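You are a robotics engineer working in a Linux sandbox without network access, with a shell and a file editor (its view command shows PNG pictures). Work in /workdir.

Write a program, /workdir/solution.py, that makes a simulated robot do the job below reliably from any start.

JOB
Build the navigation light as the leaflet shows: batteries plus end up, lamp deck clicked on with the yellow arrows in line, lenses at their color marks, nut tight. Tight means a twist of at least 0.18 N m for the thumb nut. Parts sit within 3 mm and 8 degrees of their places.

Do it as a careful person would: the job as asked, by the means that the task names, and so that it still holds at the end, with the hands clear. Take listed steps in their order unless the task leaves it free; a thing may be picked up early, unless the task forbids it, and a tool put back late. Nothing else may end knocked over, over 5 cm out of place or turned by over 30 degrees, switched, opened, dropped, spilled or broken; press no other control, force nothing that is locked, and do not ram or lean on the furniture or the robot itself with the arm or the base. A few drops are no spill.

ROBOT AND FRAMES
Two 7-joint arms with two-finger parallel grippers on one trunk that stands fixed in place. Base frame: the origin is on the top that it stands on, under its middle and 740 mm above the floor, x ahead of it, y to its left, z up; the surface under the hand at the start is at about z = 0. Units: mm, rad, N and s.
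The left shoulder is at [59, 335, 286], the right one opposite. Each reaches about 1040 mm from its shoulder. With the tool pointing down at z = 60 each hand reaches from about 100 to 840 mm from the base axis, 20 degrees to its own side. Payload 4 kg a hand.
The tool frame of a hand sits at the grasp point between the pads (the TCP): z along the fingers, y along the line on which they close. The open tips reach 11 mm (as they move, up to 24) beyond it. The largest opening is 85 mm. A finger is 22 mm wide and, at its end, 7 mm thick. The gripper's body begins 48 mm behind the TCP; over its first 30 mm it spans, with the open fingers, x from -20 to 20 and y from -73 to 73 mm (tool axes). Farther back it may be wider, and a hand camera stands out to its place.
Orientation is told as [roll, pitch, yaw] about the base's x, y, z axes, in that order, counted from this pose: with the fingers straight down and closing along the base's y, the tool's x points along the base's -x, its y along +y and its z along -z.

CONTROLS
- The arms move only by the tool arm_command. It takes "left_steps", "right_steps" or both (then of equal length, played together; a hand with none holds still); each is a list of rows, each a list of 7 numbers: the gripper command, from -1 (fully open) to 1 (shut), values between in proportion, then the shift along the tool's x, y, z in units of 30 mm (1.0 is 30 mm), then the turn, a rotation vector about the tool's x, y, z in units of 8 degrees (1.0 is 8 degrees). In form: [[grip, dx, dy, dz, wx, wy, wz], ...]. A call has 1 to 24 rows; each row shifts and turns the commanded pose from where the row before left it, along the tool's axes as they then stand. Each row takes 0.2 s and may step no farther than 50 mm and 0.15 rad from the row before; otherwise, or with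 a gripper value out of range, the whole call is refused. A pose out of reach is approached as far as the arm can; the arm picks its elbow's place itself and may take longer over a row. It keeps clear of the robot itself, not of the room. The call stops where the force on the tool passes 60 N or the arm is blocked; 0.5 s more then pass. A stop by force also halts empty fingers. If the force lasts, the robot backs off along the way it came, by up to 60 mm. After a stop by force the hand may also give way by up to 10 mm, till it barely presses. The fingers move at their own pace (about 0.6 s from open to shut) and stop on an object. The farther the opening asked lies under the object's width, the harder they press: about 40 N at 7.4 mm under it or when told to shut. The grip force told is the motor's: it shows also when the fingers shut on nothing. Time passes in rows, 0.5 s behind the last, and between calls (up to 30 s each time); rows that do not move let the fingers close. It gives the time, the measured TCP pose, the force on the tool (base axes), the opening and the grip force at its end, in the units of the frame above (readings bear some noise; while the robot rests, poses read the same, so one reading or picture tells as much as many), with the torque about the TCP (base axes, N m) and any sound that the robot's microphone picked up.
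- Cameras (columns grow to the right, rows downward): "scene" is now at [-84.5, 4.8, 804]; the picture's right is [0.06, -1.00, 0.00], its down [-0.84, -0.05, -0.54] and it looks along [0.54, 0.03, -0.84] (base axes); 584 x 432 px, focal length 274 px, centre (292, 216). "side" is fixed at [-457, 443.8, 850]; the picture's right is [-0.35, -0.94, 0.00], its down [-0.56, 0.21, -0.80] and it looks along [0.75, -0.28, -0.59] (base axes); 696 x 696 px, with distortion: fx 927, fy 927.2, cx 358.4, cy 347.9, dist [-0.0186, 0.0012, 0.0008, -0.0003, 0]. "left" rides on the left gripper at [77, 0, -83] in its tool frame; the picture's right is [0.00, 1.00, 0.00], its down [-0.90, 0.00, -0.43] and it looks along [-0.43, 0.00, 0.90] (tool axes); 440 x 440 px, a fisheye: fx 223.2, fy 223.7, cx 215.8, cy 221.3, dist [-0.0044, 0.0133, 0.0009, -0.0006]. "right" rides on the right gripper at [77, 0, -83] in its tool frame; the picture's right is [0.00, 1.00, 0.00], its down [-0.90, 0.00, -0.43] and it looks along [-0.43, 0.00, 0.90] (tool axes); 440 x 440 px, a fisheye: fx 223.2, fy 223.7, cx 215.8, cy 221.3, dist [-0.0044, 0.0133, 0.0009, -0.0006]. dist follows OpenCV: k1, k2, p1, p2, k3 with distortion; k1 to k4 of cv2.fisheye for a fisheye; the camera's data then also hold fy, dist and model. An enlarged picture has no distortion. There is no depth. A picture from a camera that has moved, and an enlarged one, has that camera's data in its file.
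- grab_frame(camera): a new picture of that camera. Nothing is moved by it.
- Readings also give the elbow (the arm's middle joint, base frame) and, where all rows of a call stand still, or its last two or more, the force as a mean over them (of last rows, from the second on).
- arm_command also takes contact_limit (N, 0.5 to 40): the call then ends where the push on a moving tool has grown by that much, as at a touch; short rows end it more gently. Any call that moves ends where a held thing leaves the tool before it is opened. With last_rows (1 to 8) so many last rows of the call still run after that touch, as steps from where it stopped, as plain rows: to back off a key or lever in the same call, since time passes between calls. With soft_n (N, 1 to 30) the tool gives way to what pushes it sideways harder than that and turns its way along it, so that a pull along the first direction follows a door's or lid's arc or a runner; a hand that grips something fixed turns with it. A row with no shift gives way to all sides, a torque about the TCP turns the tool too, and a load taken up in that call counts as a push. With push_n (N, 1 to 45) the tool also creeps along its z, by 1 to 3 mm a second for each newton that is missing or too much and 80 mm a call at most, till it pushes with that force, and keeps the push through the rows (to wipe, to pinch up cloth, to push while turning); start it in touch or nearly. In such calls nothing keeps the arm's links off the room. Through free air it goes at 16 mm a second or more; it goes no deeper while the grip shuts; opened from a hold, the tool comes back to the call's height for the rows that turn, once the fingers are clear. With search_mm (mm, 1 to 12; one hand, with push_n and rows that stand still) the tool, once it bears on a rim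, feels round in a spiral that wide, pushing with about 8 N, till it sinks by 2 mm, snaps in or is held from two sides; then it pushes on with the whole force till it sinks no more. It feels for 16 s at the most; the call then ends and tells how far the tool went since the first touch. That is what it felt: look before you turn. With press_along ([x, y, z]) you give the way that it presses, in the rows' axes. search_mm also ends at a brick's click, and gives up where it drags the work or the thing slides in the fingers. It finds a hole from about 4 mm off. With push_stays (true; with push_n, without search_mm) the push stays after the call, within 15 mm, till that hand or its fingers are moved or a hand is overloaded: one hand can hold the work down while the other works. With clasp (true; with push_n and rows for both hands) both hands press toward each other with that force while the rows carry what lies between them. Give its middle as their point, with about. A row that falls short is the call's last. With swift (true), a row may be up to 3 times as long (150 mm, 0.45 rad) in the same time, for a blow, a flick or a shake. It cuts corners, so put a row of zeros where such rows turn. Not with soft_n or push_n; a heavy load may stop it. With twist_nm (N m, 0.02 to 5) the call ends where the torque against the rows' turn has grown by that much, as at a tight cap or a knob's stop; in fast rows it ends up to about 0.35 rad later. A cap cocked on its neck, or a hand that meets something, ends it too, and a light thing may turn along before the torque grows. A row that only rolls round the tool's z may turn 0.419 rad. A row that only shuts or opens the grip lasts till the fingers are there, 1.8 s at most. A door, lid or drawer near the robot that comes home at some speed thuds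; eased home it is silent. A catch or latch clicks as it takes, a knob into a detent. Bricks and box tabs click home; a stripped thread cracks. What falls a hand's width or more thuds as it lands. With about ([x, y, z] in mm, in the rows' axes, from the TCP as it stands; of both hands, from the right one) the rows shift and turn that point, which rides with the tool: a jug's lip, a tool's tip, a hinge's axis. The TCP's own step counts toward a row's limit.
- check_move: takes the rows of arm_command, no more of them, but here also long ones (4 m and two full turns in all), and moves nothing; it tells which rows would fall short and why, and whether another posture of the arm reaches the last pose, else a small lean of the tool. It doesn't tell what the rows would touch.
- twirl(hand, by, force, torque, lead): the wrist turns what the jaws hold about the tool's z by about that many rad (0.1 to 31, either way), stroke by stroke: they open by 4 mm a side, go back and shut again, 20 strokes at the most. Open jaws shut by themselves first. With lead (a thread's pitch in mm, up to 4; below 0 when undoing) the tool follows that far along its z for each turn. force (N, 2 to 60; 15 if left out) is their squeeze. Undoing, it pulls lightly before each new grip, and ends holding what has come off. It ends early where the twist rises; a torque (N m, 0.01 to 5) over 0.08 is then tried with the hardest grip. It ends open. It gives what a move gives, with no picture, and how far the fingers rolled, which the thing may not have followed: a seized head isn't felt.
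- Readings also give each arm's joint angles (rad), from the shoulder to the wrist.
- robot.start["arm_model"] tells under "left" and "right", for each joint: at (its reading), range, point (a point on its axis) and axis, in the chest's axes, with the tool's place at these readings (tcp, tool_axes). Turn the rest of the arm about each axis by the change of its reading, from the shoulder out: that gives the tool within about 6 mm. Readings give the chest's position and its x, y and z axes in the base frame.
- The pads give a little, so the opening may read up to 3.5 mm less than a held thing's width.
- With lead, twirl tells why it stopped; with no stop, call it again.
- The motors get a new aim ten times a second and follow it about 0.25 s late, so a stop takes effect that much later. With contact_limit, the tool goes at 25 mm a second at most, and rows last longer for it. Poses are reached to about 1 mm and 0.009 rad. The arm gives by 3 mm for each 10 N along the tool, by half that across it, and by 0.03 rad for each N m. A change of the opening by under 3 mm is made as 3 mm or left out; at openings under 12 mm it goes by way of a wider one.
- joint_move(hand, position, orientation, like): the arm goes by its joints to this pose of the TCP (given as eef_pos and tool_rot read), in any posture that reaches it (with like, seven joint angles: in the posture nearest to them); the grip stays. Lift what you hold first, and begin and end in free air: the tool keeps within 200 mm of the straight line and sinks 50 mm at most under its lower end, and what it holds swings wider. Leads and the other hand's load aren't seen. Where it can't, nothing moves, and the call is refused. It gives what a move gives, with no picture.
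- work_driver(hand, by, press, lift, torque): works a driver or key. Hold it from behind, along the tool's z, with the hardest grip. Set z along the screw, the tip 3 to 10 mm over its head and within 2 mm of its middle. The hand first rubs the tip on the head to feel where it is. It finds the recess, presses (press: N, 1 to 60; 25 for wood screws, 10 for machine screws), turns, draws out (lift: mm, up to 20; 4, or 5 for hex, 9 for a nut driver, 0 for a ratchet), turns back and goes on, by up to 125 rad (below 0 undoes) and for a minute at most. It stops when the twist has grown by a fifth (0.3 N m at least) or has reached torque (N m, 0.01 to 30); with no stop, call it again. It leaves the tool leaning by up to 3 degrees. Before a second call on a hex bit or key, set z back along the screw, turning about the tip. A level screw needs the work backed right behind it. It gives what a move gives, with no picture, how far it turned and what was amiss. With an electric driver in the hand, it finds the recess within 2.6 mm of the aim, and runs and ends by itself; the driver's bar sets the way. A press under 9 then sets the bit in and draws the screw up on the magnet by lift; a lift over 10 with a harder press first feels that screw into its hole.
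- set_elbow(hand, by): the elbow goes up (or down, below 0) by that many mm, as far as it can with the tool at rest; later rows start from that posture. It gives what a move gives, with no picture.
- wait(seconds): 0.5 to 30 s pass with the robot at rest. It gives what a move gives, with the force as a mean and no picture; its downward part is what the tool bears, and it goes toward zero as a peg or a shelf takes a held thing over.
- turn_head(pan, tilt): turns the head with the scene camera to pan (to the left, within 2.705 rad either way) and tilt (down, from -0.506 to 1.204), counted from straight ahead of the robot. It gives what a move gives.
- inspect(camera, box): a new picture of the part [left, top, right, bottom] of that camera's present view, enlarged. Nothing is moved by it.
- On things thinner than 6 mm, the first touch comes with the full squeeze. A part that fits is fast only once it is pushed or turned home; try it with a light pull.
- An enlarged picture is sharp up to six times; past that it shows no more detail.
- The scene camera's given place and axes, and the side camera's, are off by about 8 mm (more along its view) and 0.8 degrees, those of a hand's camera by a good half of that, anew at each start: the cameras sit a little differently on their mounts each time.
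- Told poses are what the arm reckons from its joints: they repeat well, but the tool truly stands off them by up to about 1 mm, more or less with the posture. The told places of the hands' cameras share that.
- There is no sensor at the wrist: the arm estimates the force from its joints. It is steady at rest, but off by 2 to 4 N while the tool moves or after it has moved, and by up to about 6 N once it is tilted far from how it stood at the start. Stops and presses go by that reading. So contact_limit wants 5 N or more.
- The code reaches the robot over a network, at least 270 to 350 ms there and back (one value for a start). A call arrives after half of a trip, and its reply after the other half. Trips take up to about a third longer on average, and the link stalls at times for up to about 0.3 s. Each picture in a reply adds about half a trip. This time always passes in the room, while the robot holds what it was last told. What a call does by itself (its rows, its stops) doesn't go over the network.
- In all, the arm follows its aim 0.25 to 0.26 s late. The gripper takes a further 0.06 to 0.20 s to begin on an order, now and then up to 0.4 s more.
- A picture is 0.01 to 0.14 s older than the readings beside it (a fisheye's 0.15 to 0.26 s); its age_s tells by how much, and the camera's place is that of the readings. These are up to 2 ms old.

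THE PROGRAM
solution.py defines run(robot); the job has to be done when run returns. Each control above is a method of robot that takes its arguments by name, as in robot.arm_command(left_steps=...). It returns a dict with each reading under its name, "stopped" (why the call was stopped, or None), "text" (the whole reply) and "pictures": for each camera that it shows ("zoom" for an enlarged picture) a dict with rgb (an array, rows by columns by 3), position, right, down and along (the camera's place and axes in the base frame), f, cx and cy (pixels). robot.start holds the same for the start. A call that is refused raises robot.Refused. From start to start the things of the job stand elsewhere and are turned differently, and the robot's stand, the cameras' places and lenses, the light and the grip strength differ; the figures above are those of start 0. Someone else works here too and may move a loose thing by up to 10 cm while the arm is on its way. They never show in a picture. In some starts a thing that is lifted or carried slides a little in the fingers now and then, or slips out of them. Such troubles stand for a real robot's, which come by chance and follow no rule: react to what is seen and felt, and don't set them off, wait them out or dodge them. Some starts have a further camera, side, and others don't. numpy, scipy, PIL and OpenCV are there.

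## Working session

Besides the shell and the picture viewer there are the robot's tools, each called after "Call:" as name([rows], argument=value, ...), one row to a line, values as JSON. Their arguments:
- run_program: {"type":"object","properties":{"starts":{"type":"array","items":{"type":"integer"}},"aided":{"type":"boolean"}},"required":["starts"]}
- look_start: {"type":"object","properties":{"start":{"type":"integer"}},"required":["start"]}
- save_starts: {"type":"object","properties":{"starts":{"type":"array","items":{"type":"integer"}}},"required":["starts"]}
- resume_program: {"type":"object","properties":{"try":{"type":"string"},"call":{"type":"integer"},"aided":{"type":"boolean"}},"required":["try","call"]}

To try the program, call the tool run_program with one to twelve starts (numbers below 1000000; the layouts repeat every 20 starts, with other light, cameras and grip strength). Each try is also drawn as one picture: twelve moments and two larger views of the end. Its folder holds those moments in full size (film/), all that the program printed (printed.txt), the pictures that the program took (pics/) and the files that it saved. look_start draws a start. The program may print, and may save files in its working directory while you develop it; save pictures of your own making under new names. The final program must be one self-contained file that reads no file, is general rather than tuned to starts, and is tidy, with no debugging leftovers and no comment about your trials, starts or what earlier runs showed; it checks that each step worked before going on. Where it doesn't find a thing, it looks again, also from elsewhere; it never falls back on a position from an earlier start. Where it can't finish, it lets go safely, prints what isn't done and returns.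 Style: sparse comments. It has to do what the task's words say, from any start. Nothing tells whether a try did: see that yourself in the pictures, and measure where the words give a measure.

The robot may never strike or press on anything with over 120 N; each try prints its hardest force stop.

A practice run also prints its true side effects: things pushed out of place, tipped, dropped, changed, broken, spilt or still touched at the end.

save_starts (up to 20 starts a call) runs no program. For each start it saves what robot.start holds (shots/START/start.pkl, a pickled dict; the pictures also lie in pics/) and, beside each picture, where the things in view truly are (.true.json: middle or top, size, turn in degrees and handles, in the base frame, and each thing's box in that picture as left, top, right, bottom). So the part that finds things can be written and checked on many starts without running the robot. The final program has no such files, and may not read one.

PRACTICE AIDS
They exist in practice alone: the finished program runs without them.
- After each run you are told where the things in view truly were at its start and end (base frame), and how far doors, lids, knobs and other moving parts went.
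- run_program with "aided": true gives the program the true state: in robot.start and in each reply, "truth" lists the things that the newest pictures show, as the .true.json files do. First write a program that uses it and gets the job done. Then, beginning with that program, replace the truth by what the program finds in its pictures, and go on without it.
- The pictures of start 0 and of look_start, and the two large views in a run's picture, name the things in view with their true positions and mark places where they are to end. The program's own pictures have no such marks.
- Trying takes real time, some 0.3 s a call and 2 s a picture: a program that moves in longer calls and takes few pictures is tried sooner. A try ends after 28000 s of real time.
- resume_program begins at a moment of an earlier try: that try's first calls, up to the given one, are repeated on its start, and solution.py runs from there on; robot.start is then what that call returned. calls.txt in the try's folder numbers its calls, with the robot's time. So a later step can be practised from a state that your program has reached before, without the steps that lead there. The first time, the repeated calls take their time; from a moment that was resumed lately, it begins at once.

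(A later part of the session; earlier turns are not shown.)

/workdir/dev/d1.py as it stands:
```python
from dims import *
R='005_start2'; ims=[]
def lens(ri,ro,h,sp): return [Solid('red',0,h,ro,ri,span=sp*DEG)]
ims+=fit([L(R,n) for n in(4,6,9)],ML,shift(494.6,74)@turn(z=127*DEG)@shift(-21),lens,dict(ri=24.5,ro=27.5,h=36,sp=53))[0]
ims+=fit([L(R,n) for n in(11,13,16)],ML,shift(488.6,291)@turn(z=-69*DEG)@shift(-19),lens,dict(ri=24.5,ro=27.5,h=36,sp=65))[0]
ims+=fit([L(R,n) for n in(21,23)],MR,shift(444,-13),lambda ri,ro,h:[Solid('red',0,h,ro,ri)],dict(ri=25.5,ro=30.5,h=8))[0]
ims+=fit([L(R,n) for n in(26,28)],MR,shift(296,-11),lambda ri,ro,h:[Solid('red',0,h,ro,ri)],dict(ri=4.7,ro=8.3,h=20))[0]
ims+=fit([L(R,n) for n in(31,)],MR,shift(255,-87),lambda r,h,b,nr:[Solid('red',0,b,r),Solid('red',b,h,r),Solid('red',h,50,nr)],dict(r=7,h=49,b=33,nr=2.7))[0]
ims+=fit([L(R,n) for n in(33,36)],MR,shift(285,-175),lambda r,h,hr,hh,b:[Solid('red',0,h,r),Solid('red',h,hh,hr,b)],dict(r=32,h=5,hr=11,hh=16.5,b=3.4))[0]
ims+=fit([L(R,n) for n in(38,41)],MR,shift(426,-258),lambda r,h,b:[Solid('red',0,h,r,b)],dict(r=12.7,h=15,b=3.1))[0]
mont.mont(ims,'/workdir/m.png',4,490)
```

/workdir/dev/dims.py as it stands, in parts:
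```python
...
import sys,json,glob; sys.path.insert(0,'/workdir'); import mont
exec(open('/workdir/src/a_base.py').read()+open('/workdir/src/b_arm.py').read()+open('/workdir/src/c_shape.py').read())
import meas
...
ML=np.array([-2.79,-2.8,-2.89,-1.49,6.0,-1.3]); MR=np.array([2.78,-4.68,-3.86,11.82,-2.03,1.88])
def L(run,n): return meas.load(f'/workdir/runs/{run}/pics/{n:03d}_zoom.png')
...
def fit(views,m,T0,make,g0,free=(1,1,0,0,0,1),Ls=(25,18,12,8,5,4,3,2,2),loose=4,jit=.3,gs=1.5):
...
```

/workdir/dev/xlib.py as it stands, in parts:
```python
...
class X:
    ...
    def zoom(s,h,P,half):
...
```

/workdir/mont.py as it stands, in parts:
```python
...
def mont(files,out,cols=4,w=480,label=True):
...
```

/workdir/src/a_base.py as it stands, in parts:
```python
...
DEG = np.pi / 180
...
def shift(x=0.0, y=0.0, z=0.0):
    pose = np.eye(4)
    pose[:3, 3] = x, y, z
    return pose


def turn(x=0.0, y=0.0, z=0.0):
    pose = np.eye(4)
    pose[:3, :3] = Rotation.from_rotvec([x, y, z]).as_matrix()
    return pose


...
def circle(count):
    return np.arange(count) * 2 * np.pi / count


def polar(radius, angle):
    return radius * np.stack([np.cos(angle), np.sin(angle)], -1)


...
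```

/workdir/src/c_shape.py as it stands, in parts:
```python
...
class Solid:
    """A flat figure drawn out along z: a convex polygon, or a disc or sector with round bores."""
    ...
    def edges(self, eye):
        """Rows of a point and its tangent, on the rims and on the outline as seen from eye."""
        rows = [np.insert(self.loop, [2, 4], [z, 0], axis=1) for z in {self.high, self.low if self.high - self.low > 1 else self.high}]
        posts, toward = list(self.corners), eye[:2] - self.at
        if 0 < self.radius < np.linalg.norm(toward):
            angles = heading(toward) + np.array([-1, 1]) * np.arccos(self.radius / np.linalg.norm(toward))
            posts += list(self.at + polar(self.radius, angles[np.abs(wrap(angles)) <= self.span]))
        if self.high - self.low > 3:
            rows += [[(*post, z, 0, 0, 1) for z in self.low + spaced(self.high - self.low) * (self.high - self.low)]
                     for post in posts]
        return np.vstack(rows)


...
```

View /workdir/m.png

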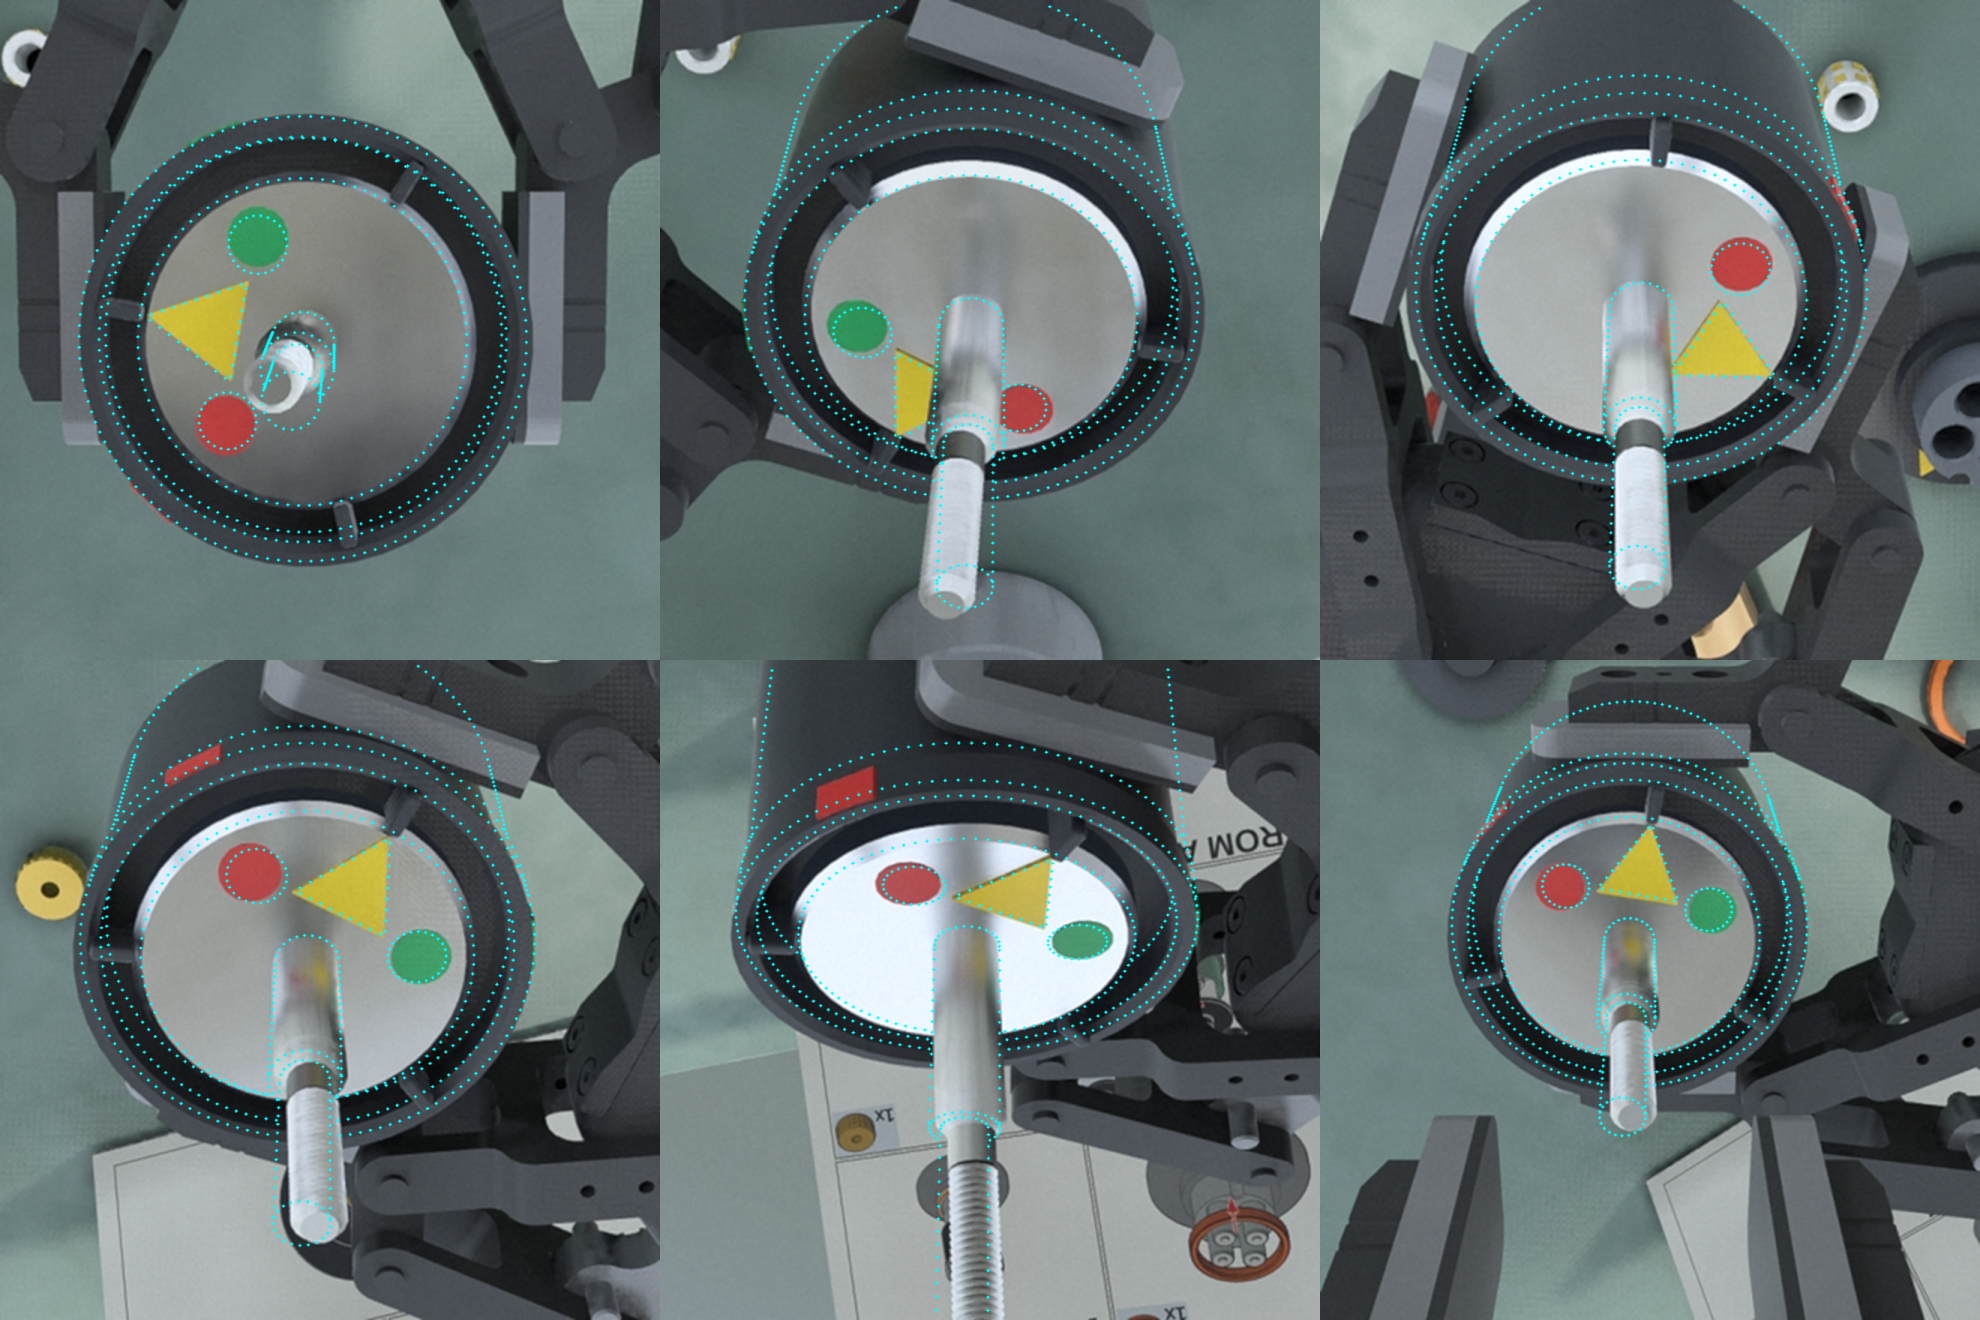

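```bash
cd /workdir && python3 - <<'E'
s=open('src/c_shape.py').read()
s=s.replace("""        rows = [np.insert(self.loop, [2, 4], [z, 0], axis=1) for z in {self.high, self.low if self.high - self.low > 1 else self.high}]
""","""        levels = (self.high, self.low) if self.high - self.low > 1 else (self.high,)
        rows = [np.insert(self.loop, [2, 4], [z, 0], axis=1) for z in levels]
""")
open('src/c_shape.py','w').write(s)
E
cd dev; sed -i 's/shift(444,-13),lambda/shift(444.3,-12.6),lambda/; s/dict(ri=25.5,ro=30.5,h=8))/dict(ri=25.5,ro=30.5,h=8),Ls=(6,5,4,3,3,2,2),loose=2)/; s/lambda r,h,b:\[Solid(.red.,0,h,r,b)\],dict(r=12.7,h=15,b=3.1)/lambda r,l,h,b:[Solid("red",l,h,r,b)],dict(r=12.7,l=4,h=15,b=3.1)/; s/lambda r,h,hr,hh,b:\[Solid(.red.,0,h,r)/lambda r,l,h,hr,hh,b:[Solid("red",l,h,r)/; s/dict(r=32,h=5,/dict(r=32,l=1.5,h=6.5,/' d1.py; python3 d1.py; cp ../m.png ../m2.png; python3 d2.py
```

```text
{'ri': 24.48, 'ro': 27.64, 'h': 35.75, 'sp': 52.61} pos [508.11  56.62  -0.  ] yaw 127.0 tilt 0.0 jit [-0.17 -1.36 -0.98 -0.45 -0.72 -0.86]
{'ri': 24.38, 'ro': 27.52, 'h': 35.78, 'sp': 64.07} pos [481.85 308.76  -0.  ] yaw -68.5 tilt 0.0 jit [ 1.84  0.16 -2.84 -2.32 -0.3  -1.73]
{'ri': 25.59, 'ro': 30.43, 'h': 8.36} pos [443.7  -13.34  -0.  ] yaw 28.1 tilt 0.0 jit [-0.24  0.47  0.32 -1.51]
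{'ri': 5.25, 'ro': 8.05, 'h': 20.1} pos [296.53 -10.72   0.  ] yaw -11.9 tilt 0.0 jit [-0.18  0.25  0.13 -0.11]
{'r': 7.0, 'h': 49.0, 'b': 33.0, 'nr': 2.7} pos [255. -87.   0.] yaw 0.0 tilt 0.0 jit [0. 0.]
{'r': array([ 313.71, -121.22,  307.04]), 'g': array([ 334.02, -104.06,  306.47]), 'y': array([ 320.86, -109.14,  306.77])}
[ 329.28 -119.05  256.76] 26.59947160919047 [13.    0.04 50.02]
{'rd': 22.23, 'zd': 48.22, 'ro': 31.64, 'ri': 28.43, 'zr': 46.99, 'zl': 39.54, 'rb': 30.43, 's1': 4.48, 'z1': 77.2, 's2': 3.02, 'z2': 102.68, 'dr': 16.02, 'da': 56.24, 'dq': 4.17, 'a0': 9.01, 'a1': 22.38, 'aw': 7.18} pos [ 330.44 -121.75  258.67] yaw 130.3 tilt 2.7 jit [-2.14 -0.28  0.22  0.43 -0.05  0.15 -0.76 -1.42 -0.26 -0.67 -0.8   0.44]Traceback (most recent call last):
  File "/workdir/dev/d1.py", line 8, in <module>
    ims+=fit([L(R,n) for n in(31,)],MR,shift(255,-87),lambda r,h,b,nr:[Solid('red',0,b,r),Solid('red',b,h,r),Solid('red',h,50,nr)],dict(r=7,h=49,b=33,nr=2.7))[0]
         ~~~^^^^^^^^^^^^^^^^^^^^^^^^^^^^^^^^^^^^^^^^^^^^^^^^^^^^^^^^^^^^^^^^^^^^^^^^^^^^^^^^^^^^^^^^^^^^^^^^^^^^^^^^^^^^^^^^^^^^^^^^^^^^^^^^^^^^^^^^^^^^^^^^^^
  File "/workdir/dev/dims.py", line 45, in fit
    P=pts(x,i,obs[i][3])[3][obs[i][4]]; im=cv2.resize(c['img'][...,::-1].astype('u1'),None,fx=2,fy=2,interpolation=cv2.INTER_CUBIC)
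      ~~~~~~~~~~~~~~~~~~~~~^^^^^^^^^^^
IndexError: boolean index did not match indexed array along axis 0; size of axis is 223 but size of corresponding boolean axis is 242
```

View /workdir/m.png

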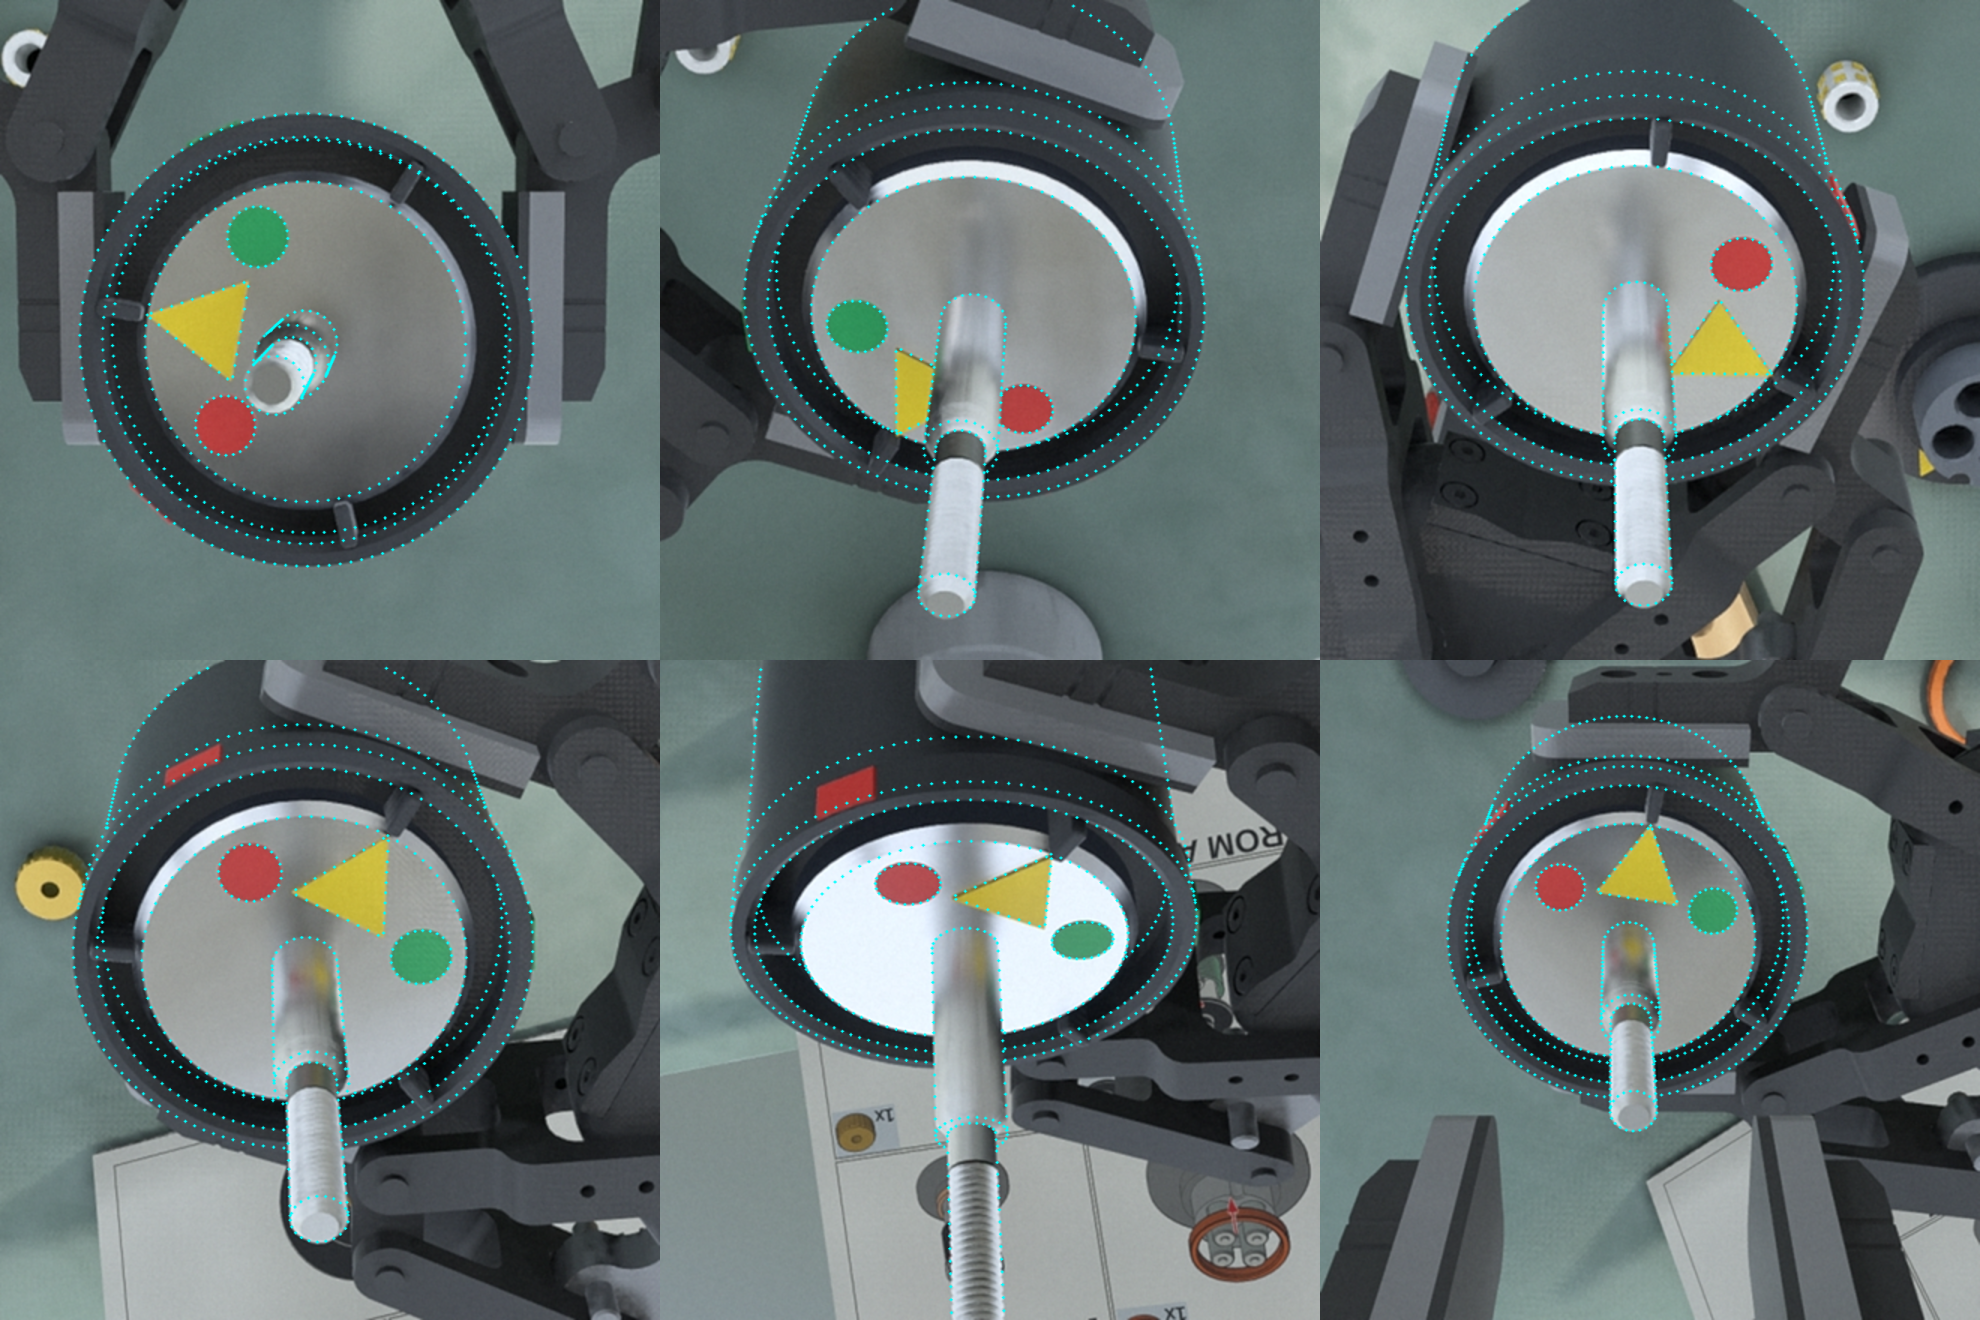

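```bash
cd /workdir/dev && cat > d3.py <<'E'
from dims import *
import inspect
def G(f): return {k:v.default for k,v in inspect.signature(f).parameters.items()}
R='005_start2'; ims=[]
def lid(r=32,l=1.5,h=6.5,hr=11,hh=16.5,b=3.4): return [Solid('red',l,h,r),Solid('red',h,hh,hr,b)]
ims+=fit([L(R,n) for n in(33,36)],MR,shift(285,-175),lid,G(lid),Ls=(8,6,5,4,3,2,2),loose=1,gs=3)[0][1:]
def nut(r=12.7,l=4,h=15,b=3.1): return [Solid("red",l,h,r,b)]
ims+=fit([L(R,n) for n in(38,41)],MR,shift(426.4,-258),nut,G(nut),Ls=(8,6,5,4,3,2,2),loose=1,gs=3)[0][1:]
def base(fr=49.8,fh=10,sr=30.5,sh=18,hr=25,hh=44,pr=13.78,br=7.8,a0=34,a1=48,aw=7.5):
    return [Solid('dark',0,fh,fr),Solid('dark',fh,sh,sr),Solid('dark',sh,hh,hr,holes=[(*polar(pr,a),br) for a in circle(4)+np.pi/4]),Solid('yellow',fh,fh+.3,corners=[(a0,-aw),(a1,0),(a0,aw)])]
ims+=fit([L('004_start2',n) for n in(7,15,18,20,26)],ML,shift(282.56,114.91)@turn(z=50*DEG),base,G(base),Ls=(8,8,6,6,5,4,3,2,2),loose=1,gs=3)[0][1::2]
def cup(rb=30.4,ri=25.5,zl=41,zr=48.3,ro=31.6): return [Solid('dark',0,zl,rb,ri),Solid('dark',zl,zr,ro)]
ims+=fit([L('010_start2',39)],ML,shift(329,-121,297),cup,G(cup),free=(1,1,1,1,1,0),Ls=(30,30,25,20,15,10,8,6,5,4,3,2,2),loose=7,gs=2)[0]
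def lying(zl=41,zr=48.3,zd=49.5,z1=78.5,z2=104): return [Solid('dark',0,zl,30.4,25.5),Solid('dark',zl,zr,31.6,28.4),Solid('steel',zd-.9,zd,22.2),Solid('steel',zd,z1,4.5),Solid('steel',z1,z2,3)]
ims+=fit([L(R,44),L(R,47)],MR,shift(167,-182,32)@turn(z=-126*DEG)@turn(y=88.5*DEG)@shift(z=-52),lying,G(lying),free=(0,1,1,1,1,0),Ls=(8,6,5,4,3,2,2),loose=2,gs=3)[0][:1]
mont.mont(ims,'/workdir/m.png',3,660)
E
python3 d3.py
```

```text
{'r': 32.82, 'l': 1.22, 'h': 6.6, 'hr': 9.46, 'hh': 17.17, 'b': 3.05} pos [ 284.05 -175.32    0.  ] yaw 11.3 tilt 0.0 jit [ 0.07  0.08 -0.12  0.14]
{'r': 12.68, 'l': 3.67, 'h': 15.56, 'b': 3.31} pos [ 426.33 -257.99    0.  ] yaw 133.0 tilt 0.0 jit [-0.41 -0.02  0.45 -0.02]
{'fr': 49.66, 'fh': 9.43, 'sr': 29.67, 'sh': 11.55, 'hr': 25.1, 'hh': 42.32, 'pr': 13.83, 'br': 7.49, 'a0': 33.9, 'a1': 47.17, 'aw': 7.16} pos [282.52 114.34   0.  ] yaw 49.8 tilt 0.0 jit [-0.25 -0.21 -0.1   2.6  -2.24  0.84 -1.08  0.29  1.19 -0.41]
{'rb': 30.2, 'ri': 26.51, 'zl': 41.64, 'zr': 47.62, 'ro': 31.12} pos [ 331.14 -119.99  294.74] yaw 0.0 tilt 0.9 jit [-0.17 -0.22]
{'zl': 41.57, 'zr': 47.69, 'zd': 49.82, 'z1': 77.36, 'z2': 104.26} pos [ 204.48 -142.33   30.58] yaw 47.0 tilt 91.7 jit [-0.19 -0.46  0.07 -0.59]
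```

View /workdir/m.png

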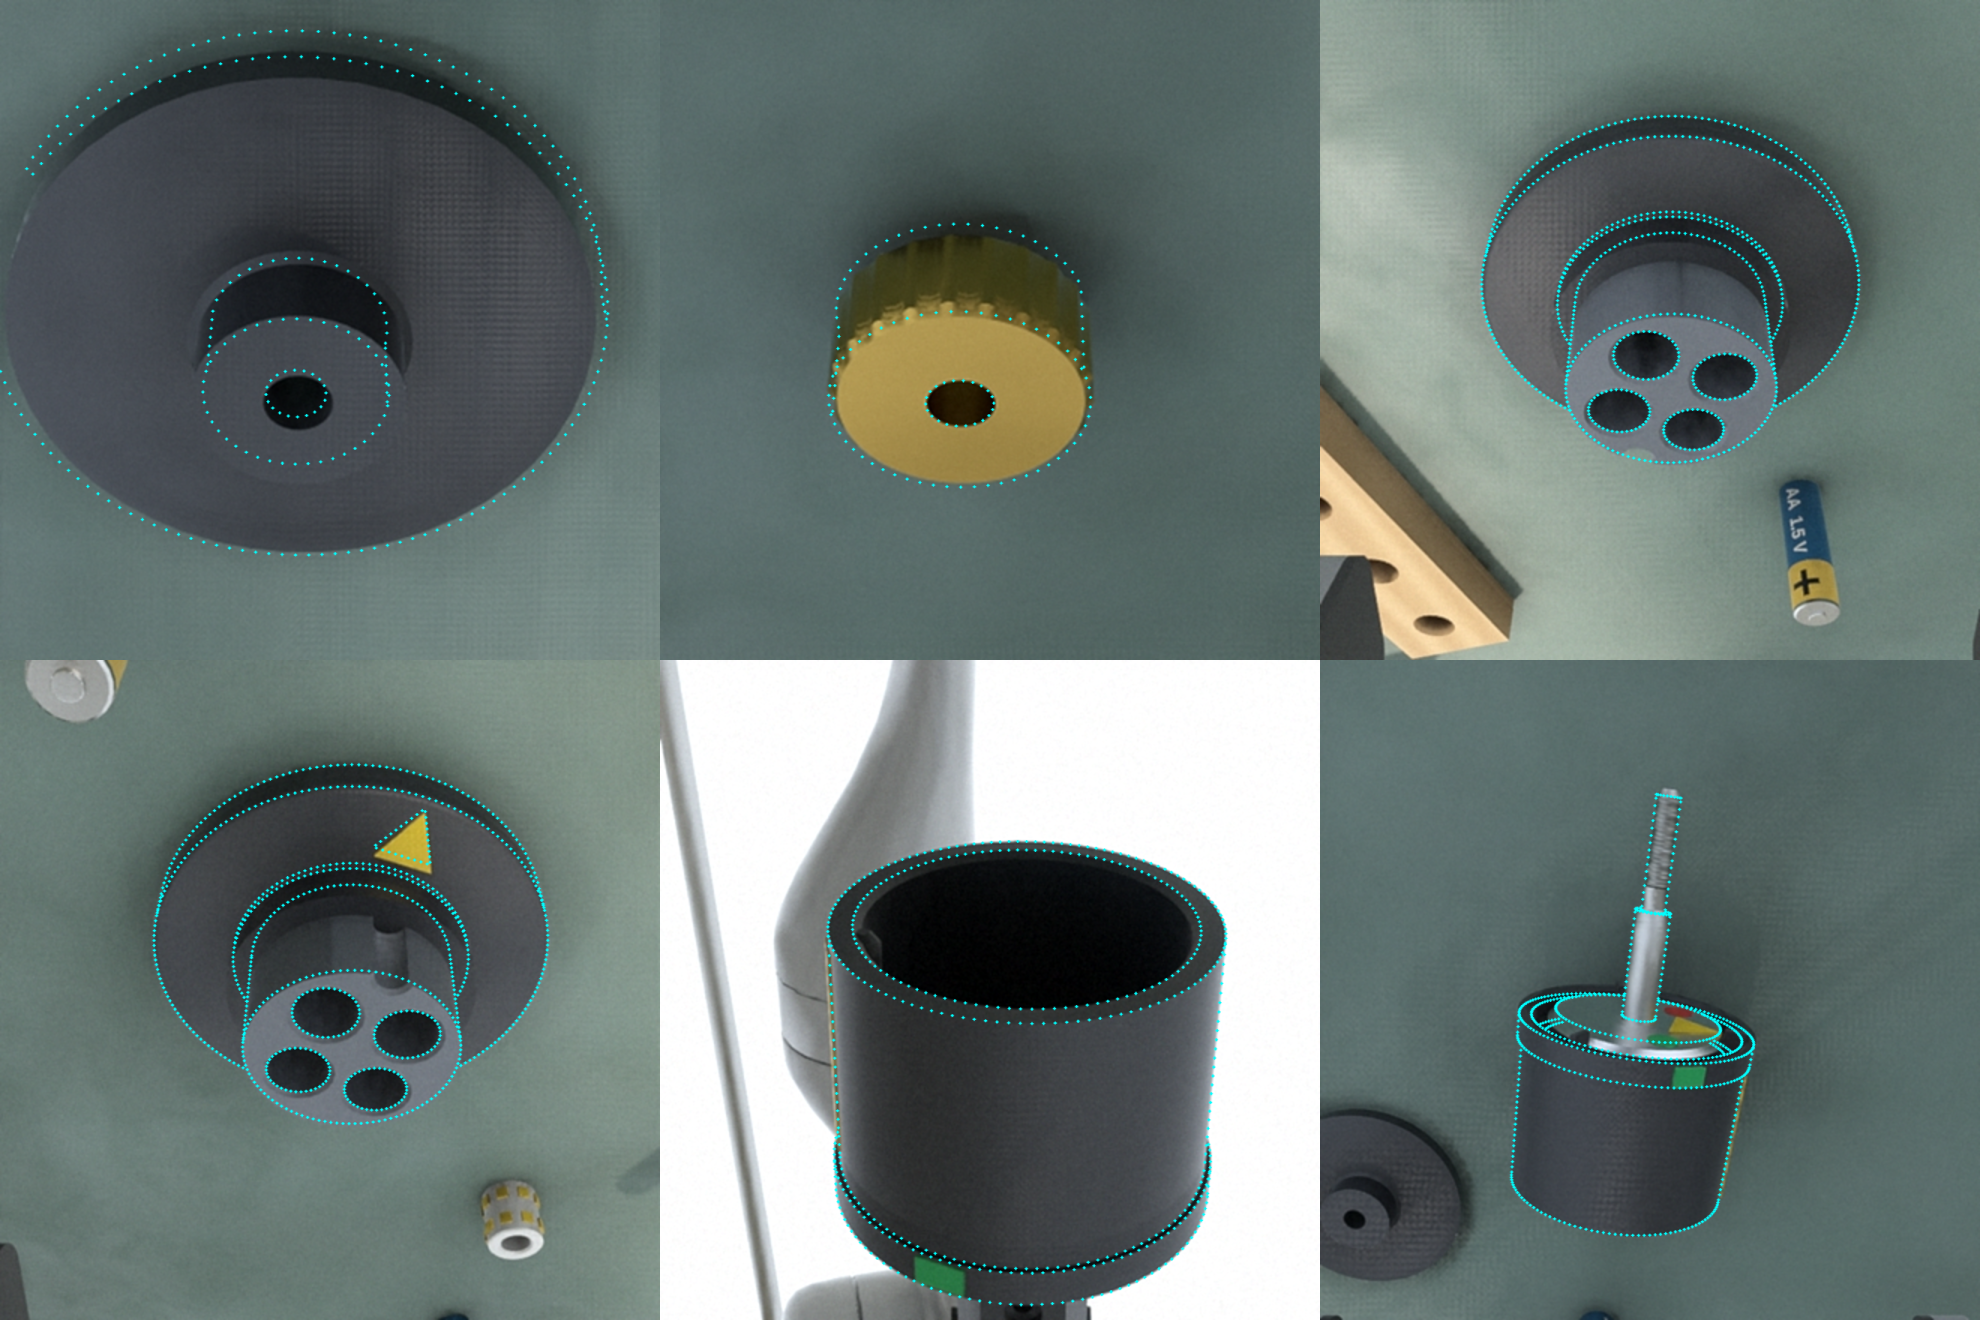

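```bash
cd /workdir/dev && cat > col.py <<'E'
import cv2,numpy as np,glob,sys
import matplotlib; matplotlib.use('Agg'); import matplotlib.pyplot as plt
fs=[sorted(glob.glob(f'/workdir/runs/009_start{s}/pics/*zoom.png')) for s in range(20,26)]
sets=[[f[1],f[4]] if i==0 else [f[1]] for i,f in enumerate(fs)]+[sorted(glob.glob('/workdir/runs/005_start2/pics/*zoom.png'))[:6],sorted(glob.glob('/workdir/runs/005_start2/pics/*zoom.png'))[6:15],sorted(glob.glob('/workdir/runs/010_start2/pics/*zoom.png'))[1:9]]
fig,ax=plt.subplots(3,3,figsize=(19,17))
for a_,S in zip(ax.flat,sets):
    im=np.vstack([cv2.GaussianBlur(cv2.imread(f)[...,::-1].astype('f4'),(0,0),.8).reshape(-1,3) for f in S])
    l=np.log(im+8); a=l[:,0]-l[:,1]; b=l[:,2]-l[:,1]
    ta,tb=np.median(a),np.median(b)
    sel=(np.hypot(a-ta,b-tb)>.1)|(np.random.rand(len(a))<.1); sel&=np.random.rand(len(a))<30000/sel.sum()
    a_.scatter(a[sel]-ta,b[sel]-tb,c=np.clip(im[sel]/255,0,1),s=2); a_.set_xlim(-1,1.5); a_.set_ylim(-1.3,.8); a_.grid(); a_.set_title(f'{ta:.2f} {tb:.2f}')
plt.tight_layout(); plt.savefig('/workdir/m.png',dpi=100)
E
python3 col.py
```

```text
Traceback (most recent call last):
  File "/workdir/dev/col.py", line 2, in <module>
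    import matplotlib; matplotlib.use('Agg'); import matplotlib.pyplot as plt
    ^^^^^^^^^^^^^^^^^
ModuleNotFoundError: No module named 'matplotlib'
```

```bash
cd /workdir/dev && cat > col.py <<'E'
import cv2,numpy as np,glob,sys
sys.path.insert(0,'/workdir'); import mont
fs=[sorted(glob.glob(f'/workdir/runs/009_start{s}/pics/*zoom.png')) for s in range(20,26)]
sets=[[f[1],f[4]] if i==0 else [f[1]] for i,f in enumerate(fs)]+[sorted(glob.glob('/workdir/runs/005_start2/pics/*zoom.png'))[:6],sorted(glob.glob('/workdir/runs/005_start2/pics/*zoom.png'))[6:15],sorted(glob.glob('/workdir/runs/010_start2/pics/*zoom.png'))[1:9]]
out=[]
for S in sets:
    im=np.vstack([cv2.GaussianBlur(cv2.imread(f)[...,::-1].astype('f4'),(0,0),.8).reshape(-1,3) for f in S])
    l=np.log(im+8); a=l[:,0]-l[:,1]; b=l[:,2]-l[:,1]
    ta,tb=np.median(a),np.median(b)
    P=np.full((525,625,3),(60,0,60),'u1'); X=lambda a:((a+1)*250); Y=lambda b:((.8-b)*250)
    for v in np.arange(-1,1.5,.25): cv2.line(P,(int(X(v)),0),(int(X(v)),525),(110,60,110)); cv2.putText(P,f'{v}',(int(X(v)),520),0,.4,(255,255,255))
    for v in np.arange(-1.25,.8,.25): cv2.line(P,(0,int(Y(v))),(625,int(Y(v))),(110,60,110)); cv2.putText(P,f'{v}',(0,int(Y(v))),0,.4,(255,255,255))
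    o=np.random.permutation(len(a))
    P[np.clip(Y(b-tb),0,524).astype(int)[o],np.clip(X(a-ta),0,624).astype(int)[o]]=im[o,::-1]
    cv2.putText(P,f'{ta:.2f} {tb:.2f}',(400,20),0,.6,(255,255,255)); out.append(P)
mont.mont(out,'/workdir/m.png',3,625)
E
python3 col.py
```

```text
(no output)
```

View /workdir/m.png

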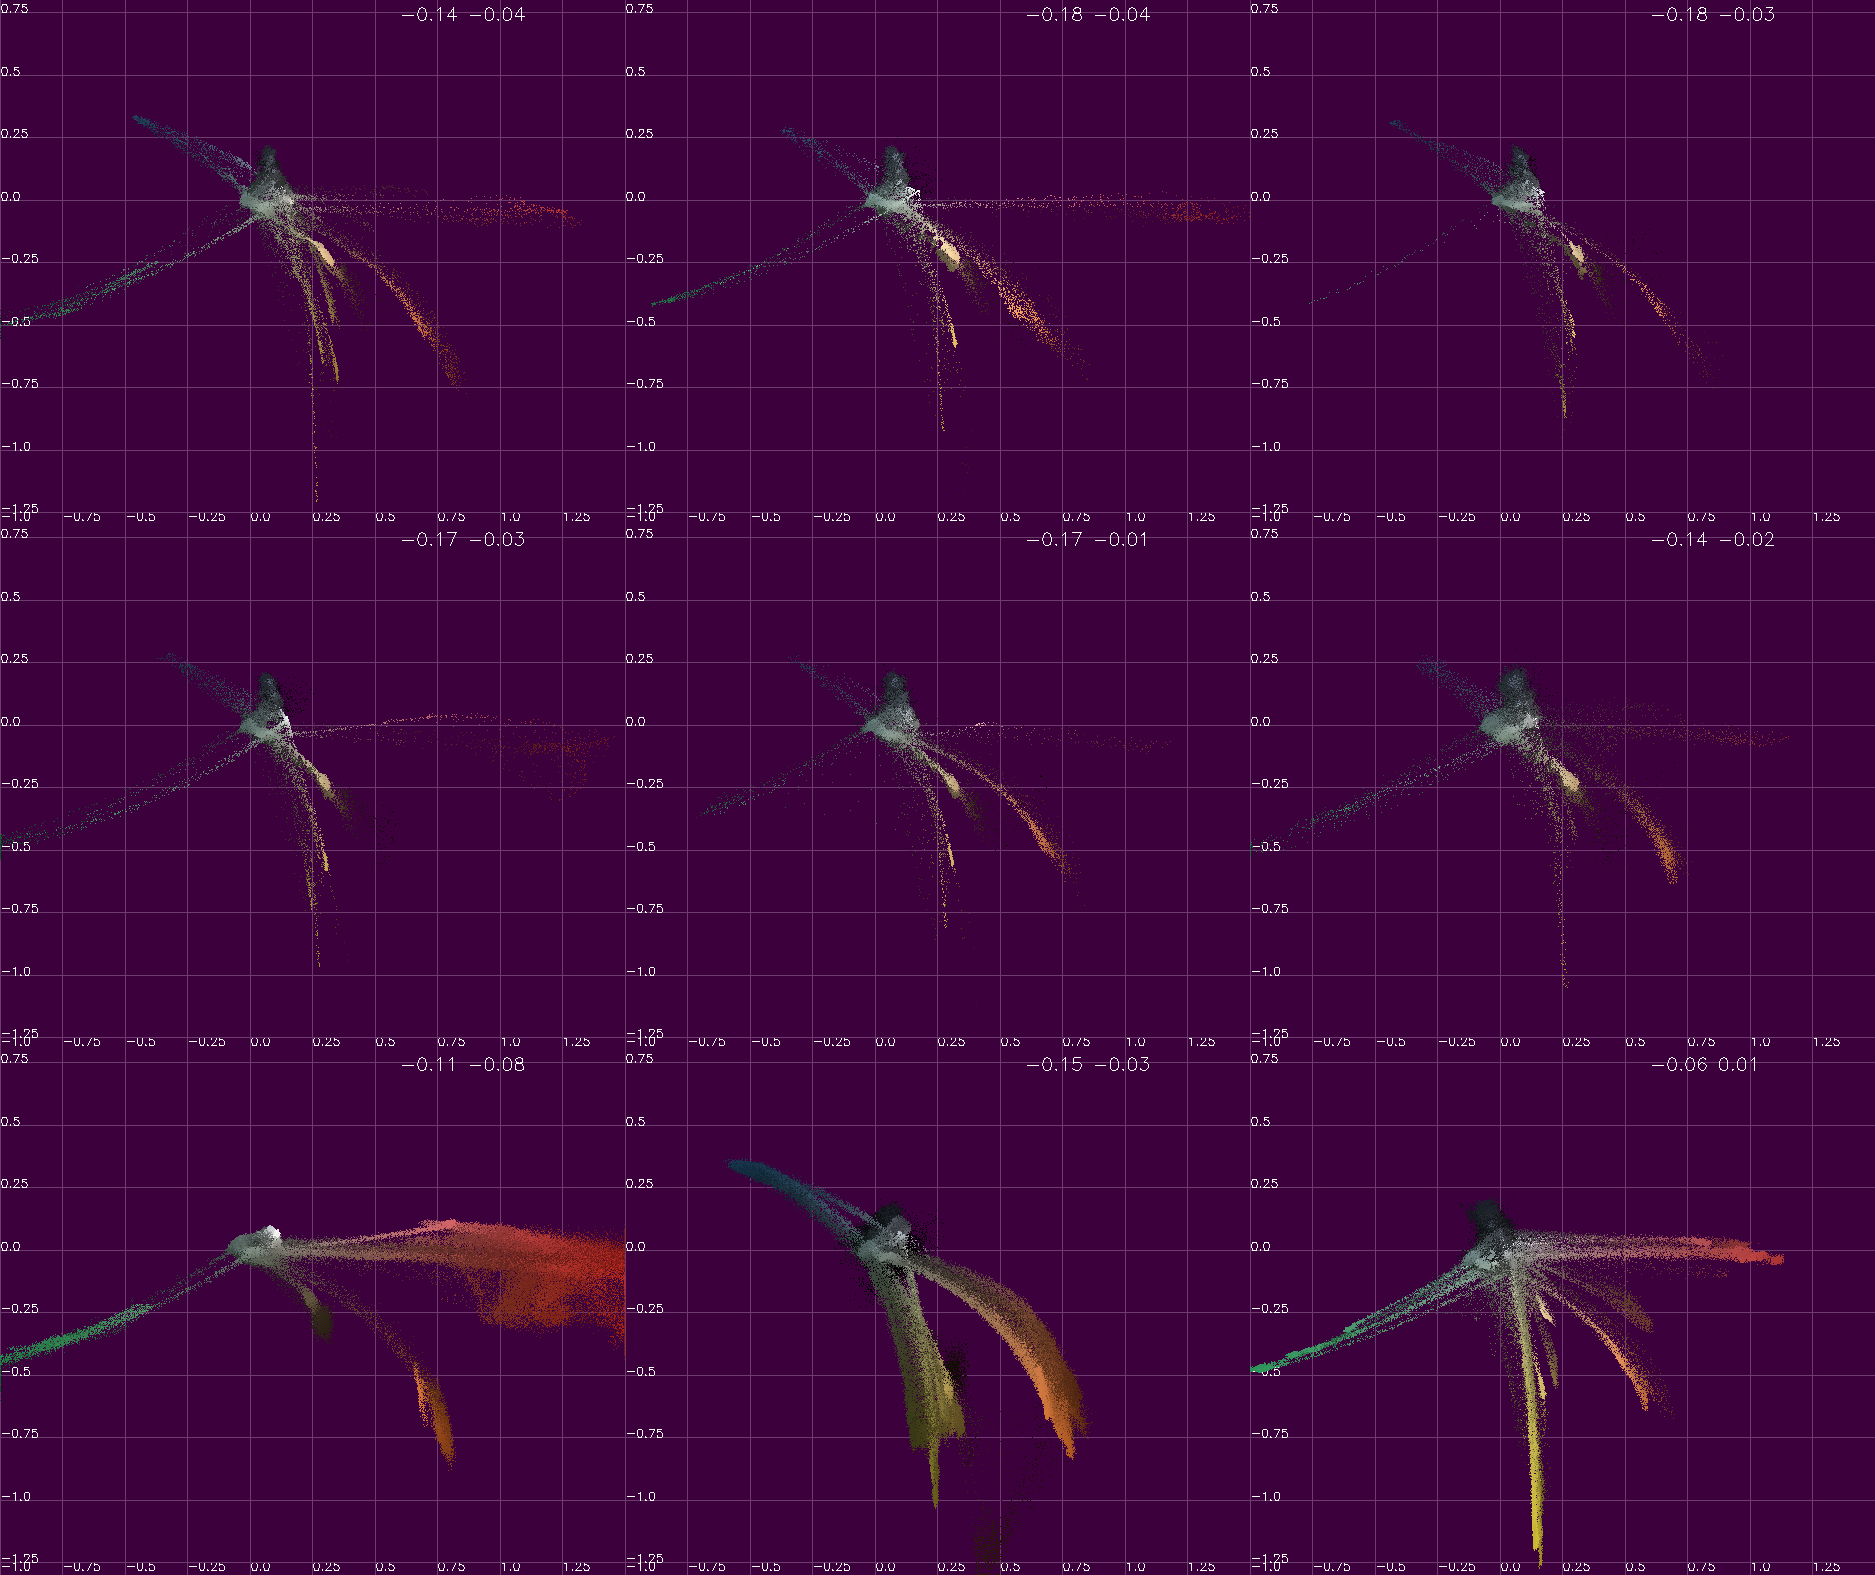

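```bash
cd /workdir/dev && cat > col2.py <<'E'
import cv2,numpy as np,glob,sys
sys.path.insert(0,'/workdir'); import mont
R='/workdir/runs/'
fs=[R+'009_start20/pics/012_zoom.png',R+'009_start23/pics/012_zoom.png',R+'009_start23/pics/008_zoom.png']+[sorted(glob.glob(R+'009_start25/pics/*zoom.png'))[1]]+[R+f'005_start2/pics/{n:03d}_zoom.png' for n in(11,13,16,26,36,44,55)]+[R+'004_start2/pics/020_zoom.png']
out=[]
for f in fs:
    im=cv2.GaussianBlur(cv2.imread(f)[...,::-1].astype('f4'),(0,0),1.0)
    l=np.log(im+3); a=l[...,0]-l[...,1]; b=l[...,2]-l[...,1]; n=.5*a+.85*b
    t=np.percentile(n,30); n=n-t
    out.append(cv2.applyColorMap(np.clip((n+.05)/.25*255,0,255).astype('u1'),cv2.COLORMAP_TURBO)); print(round(t,3))
mont.mont(out,'/workdir/m.png',4,490)
E
python3 col2.py | tr '\n' ' '
```

```text
-0.12 -0.111 -0.122 -0.112 -0.131 -0.134 -0.138 -0.114 -0.099 -0.114 -0.127 -0.124 
```

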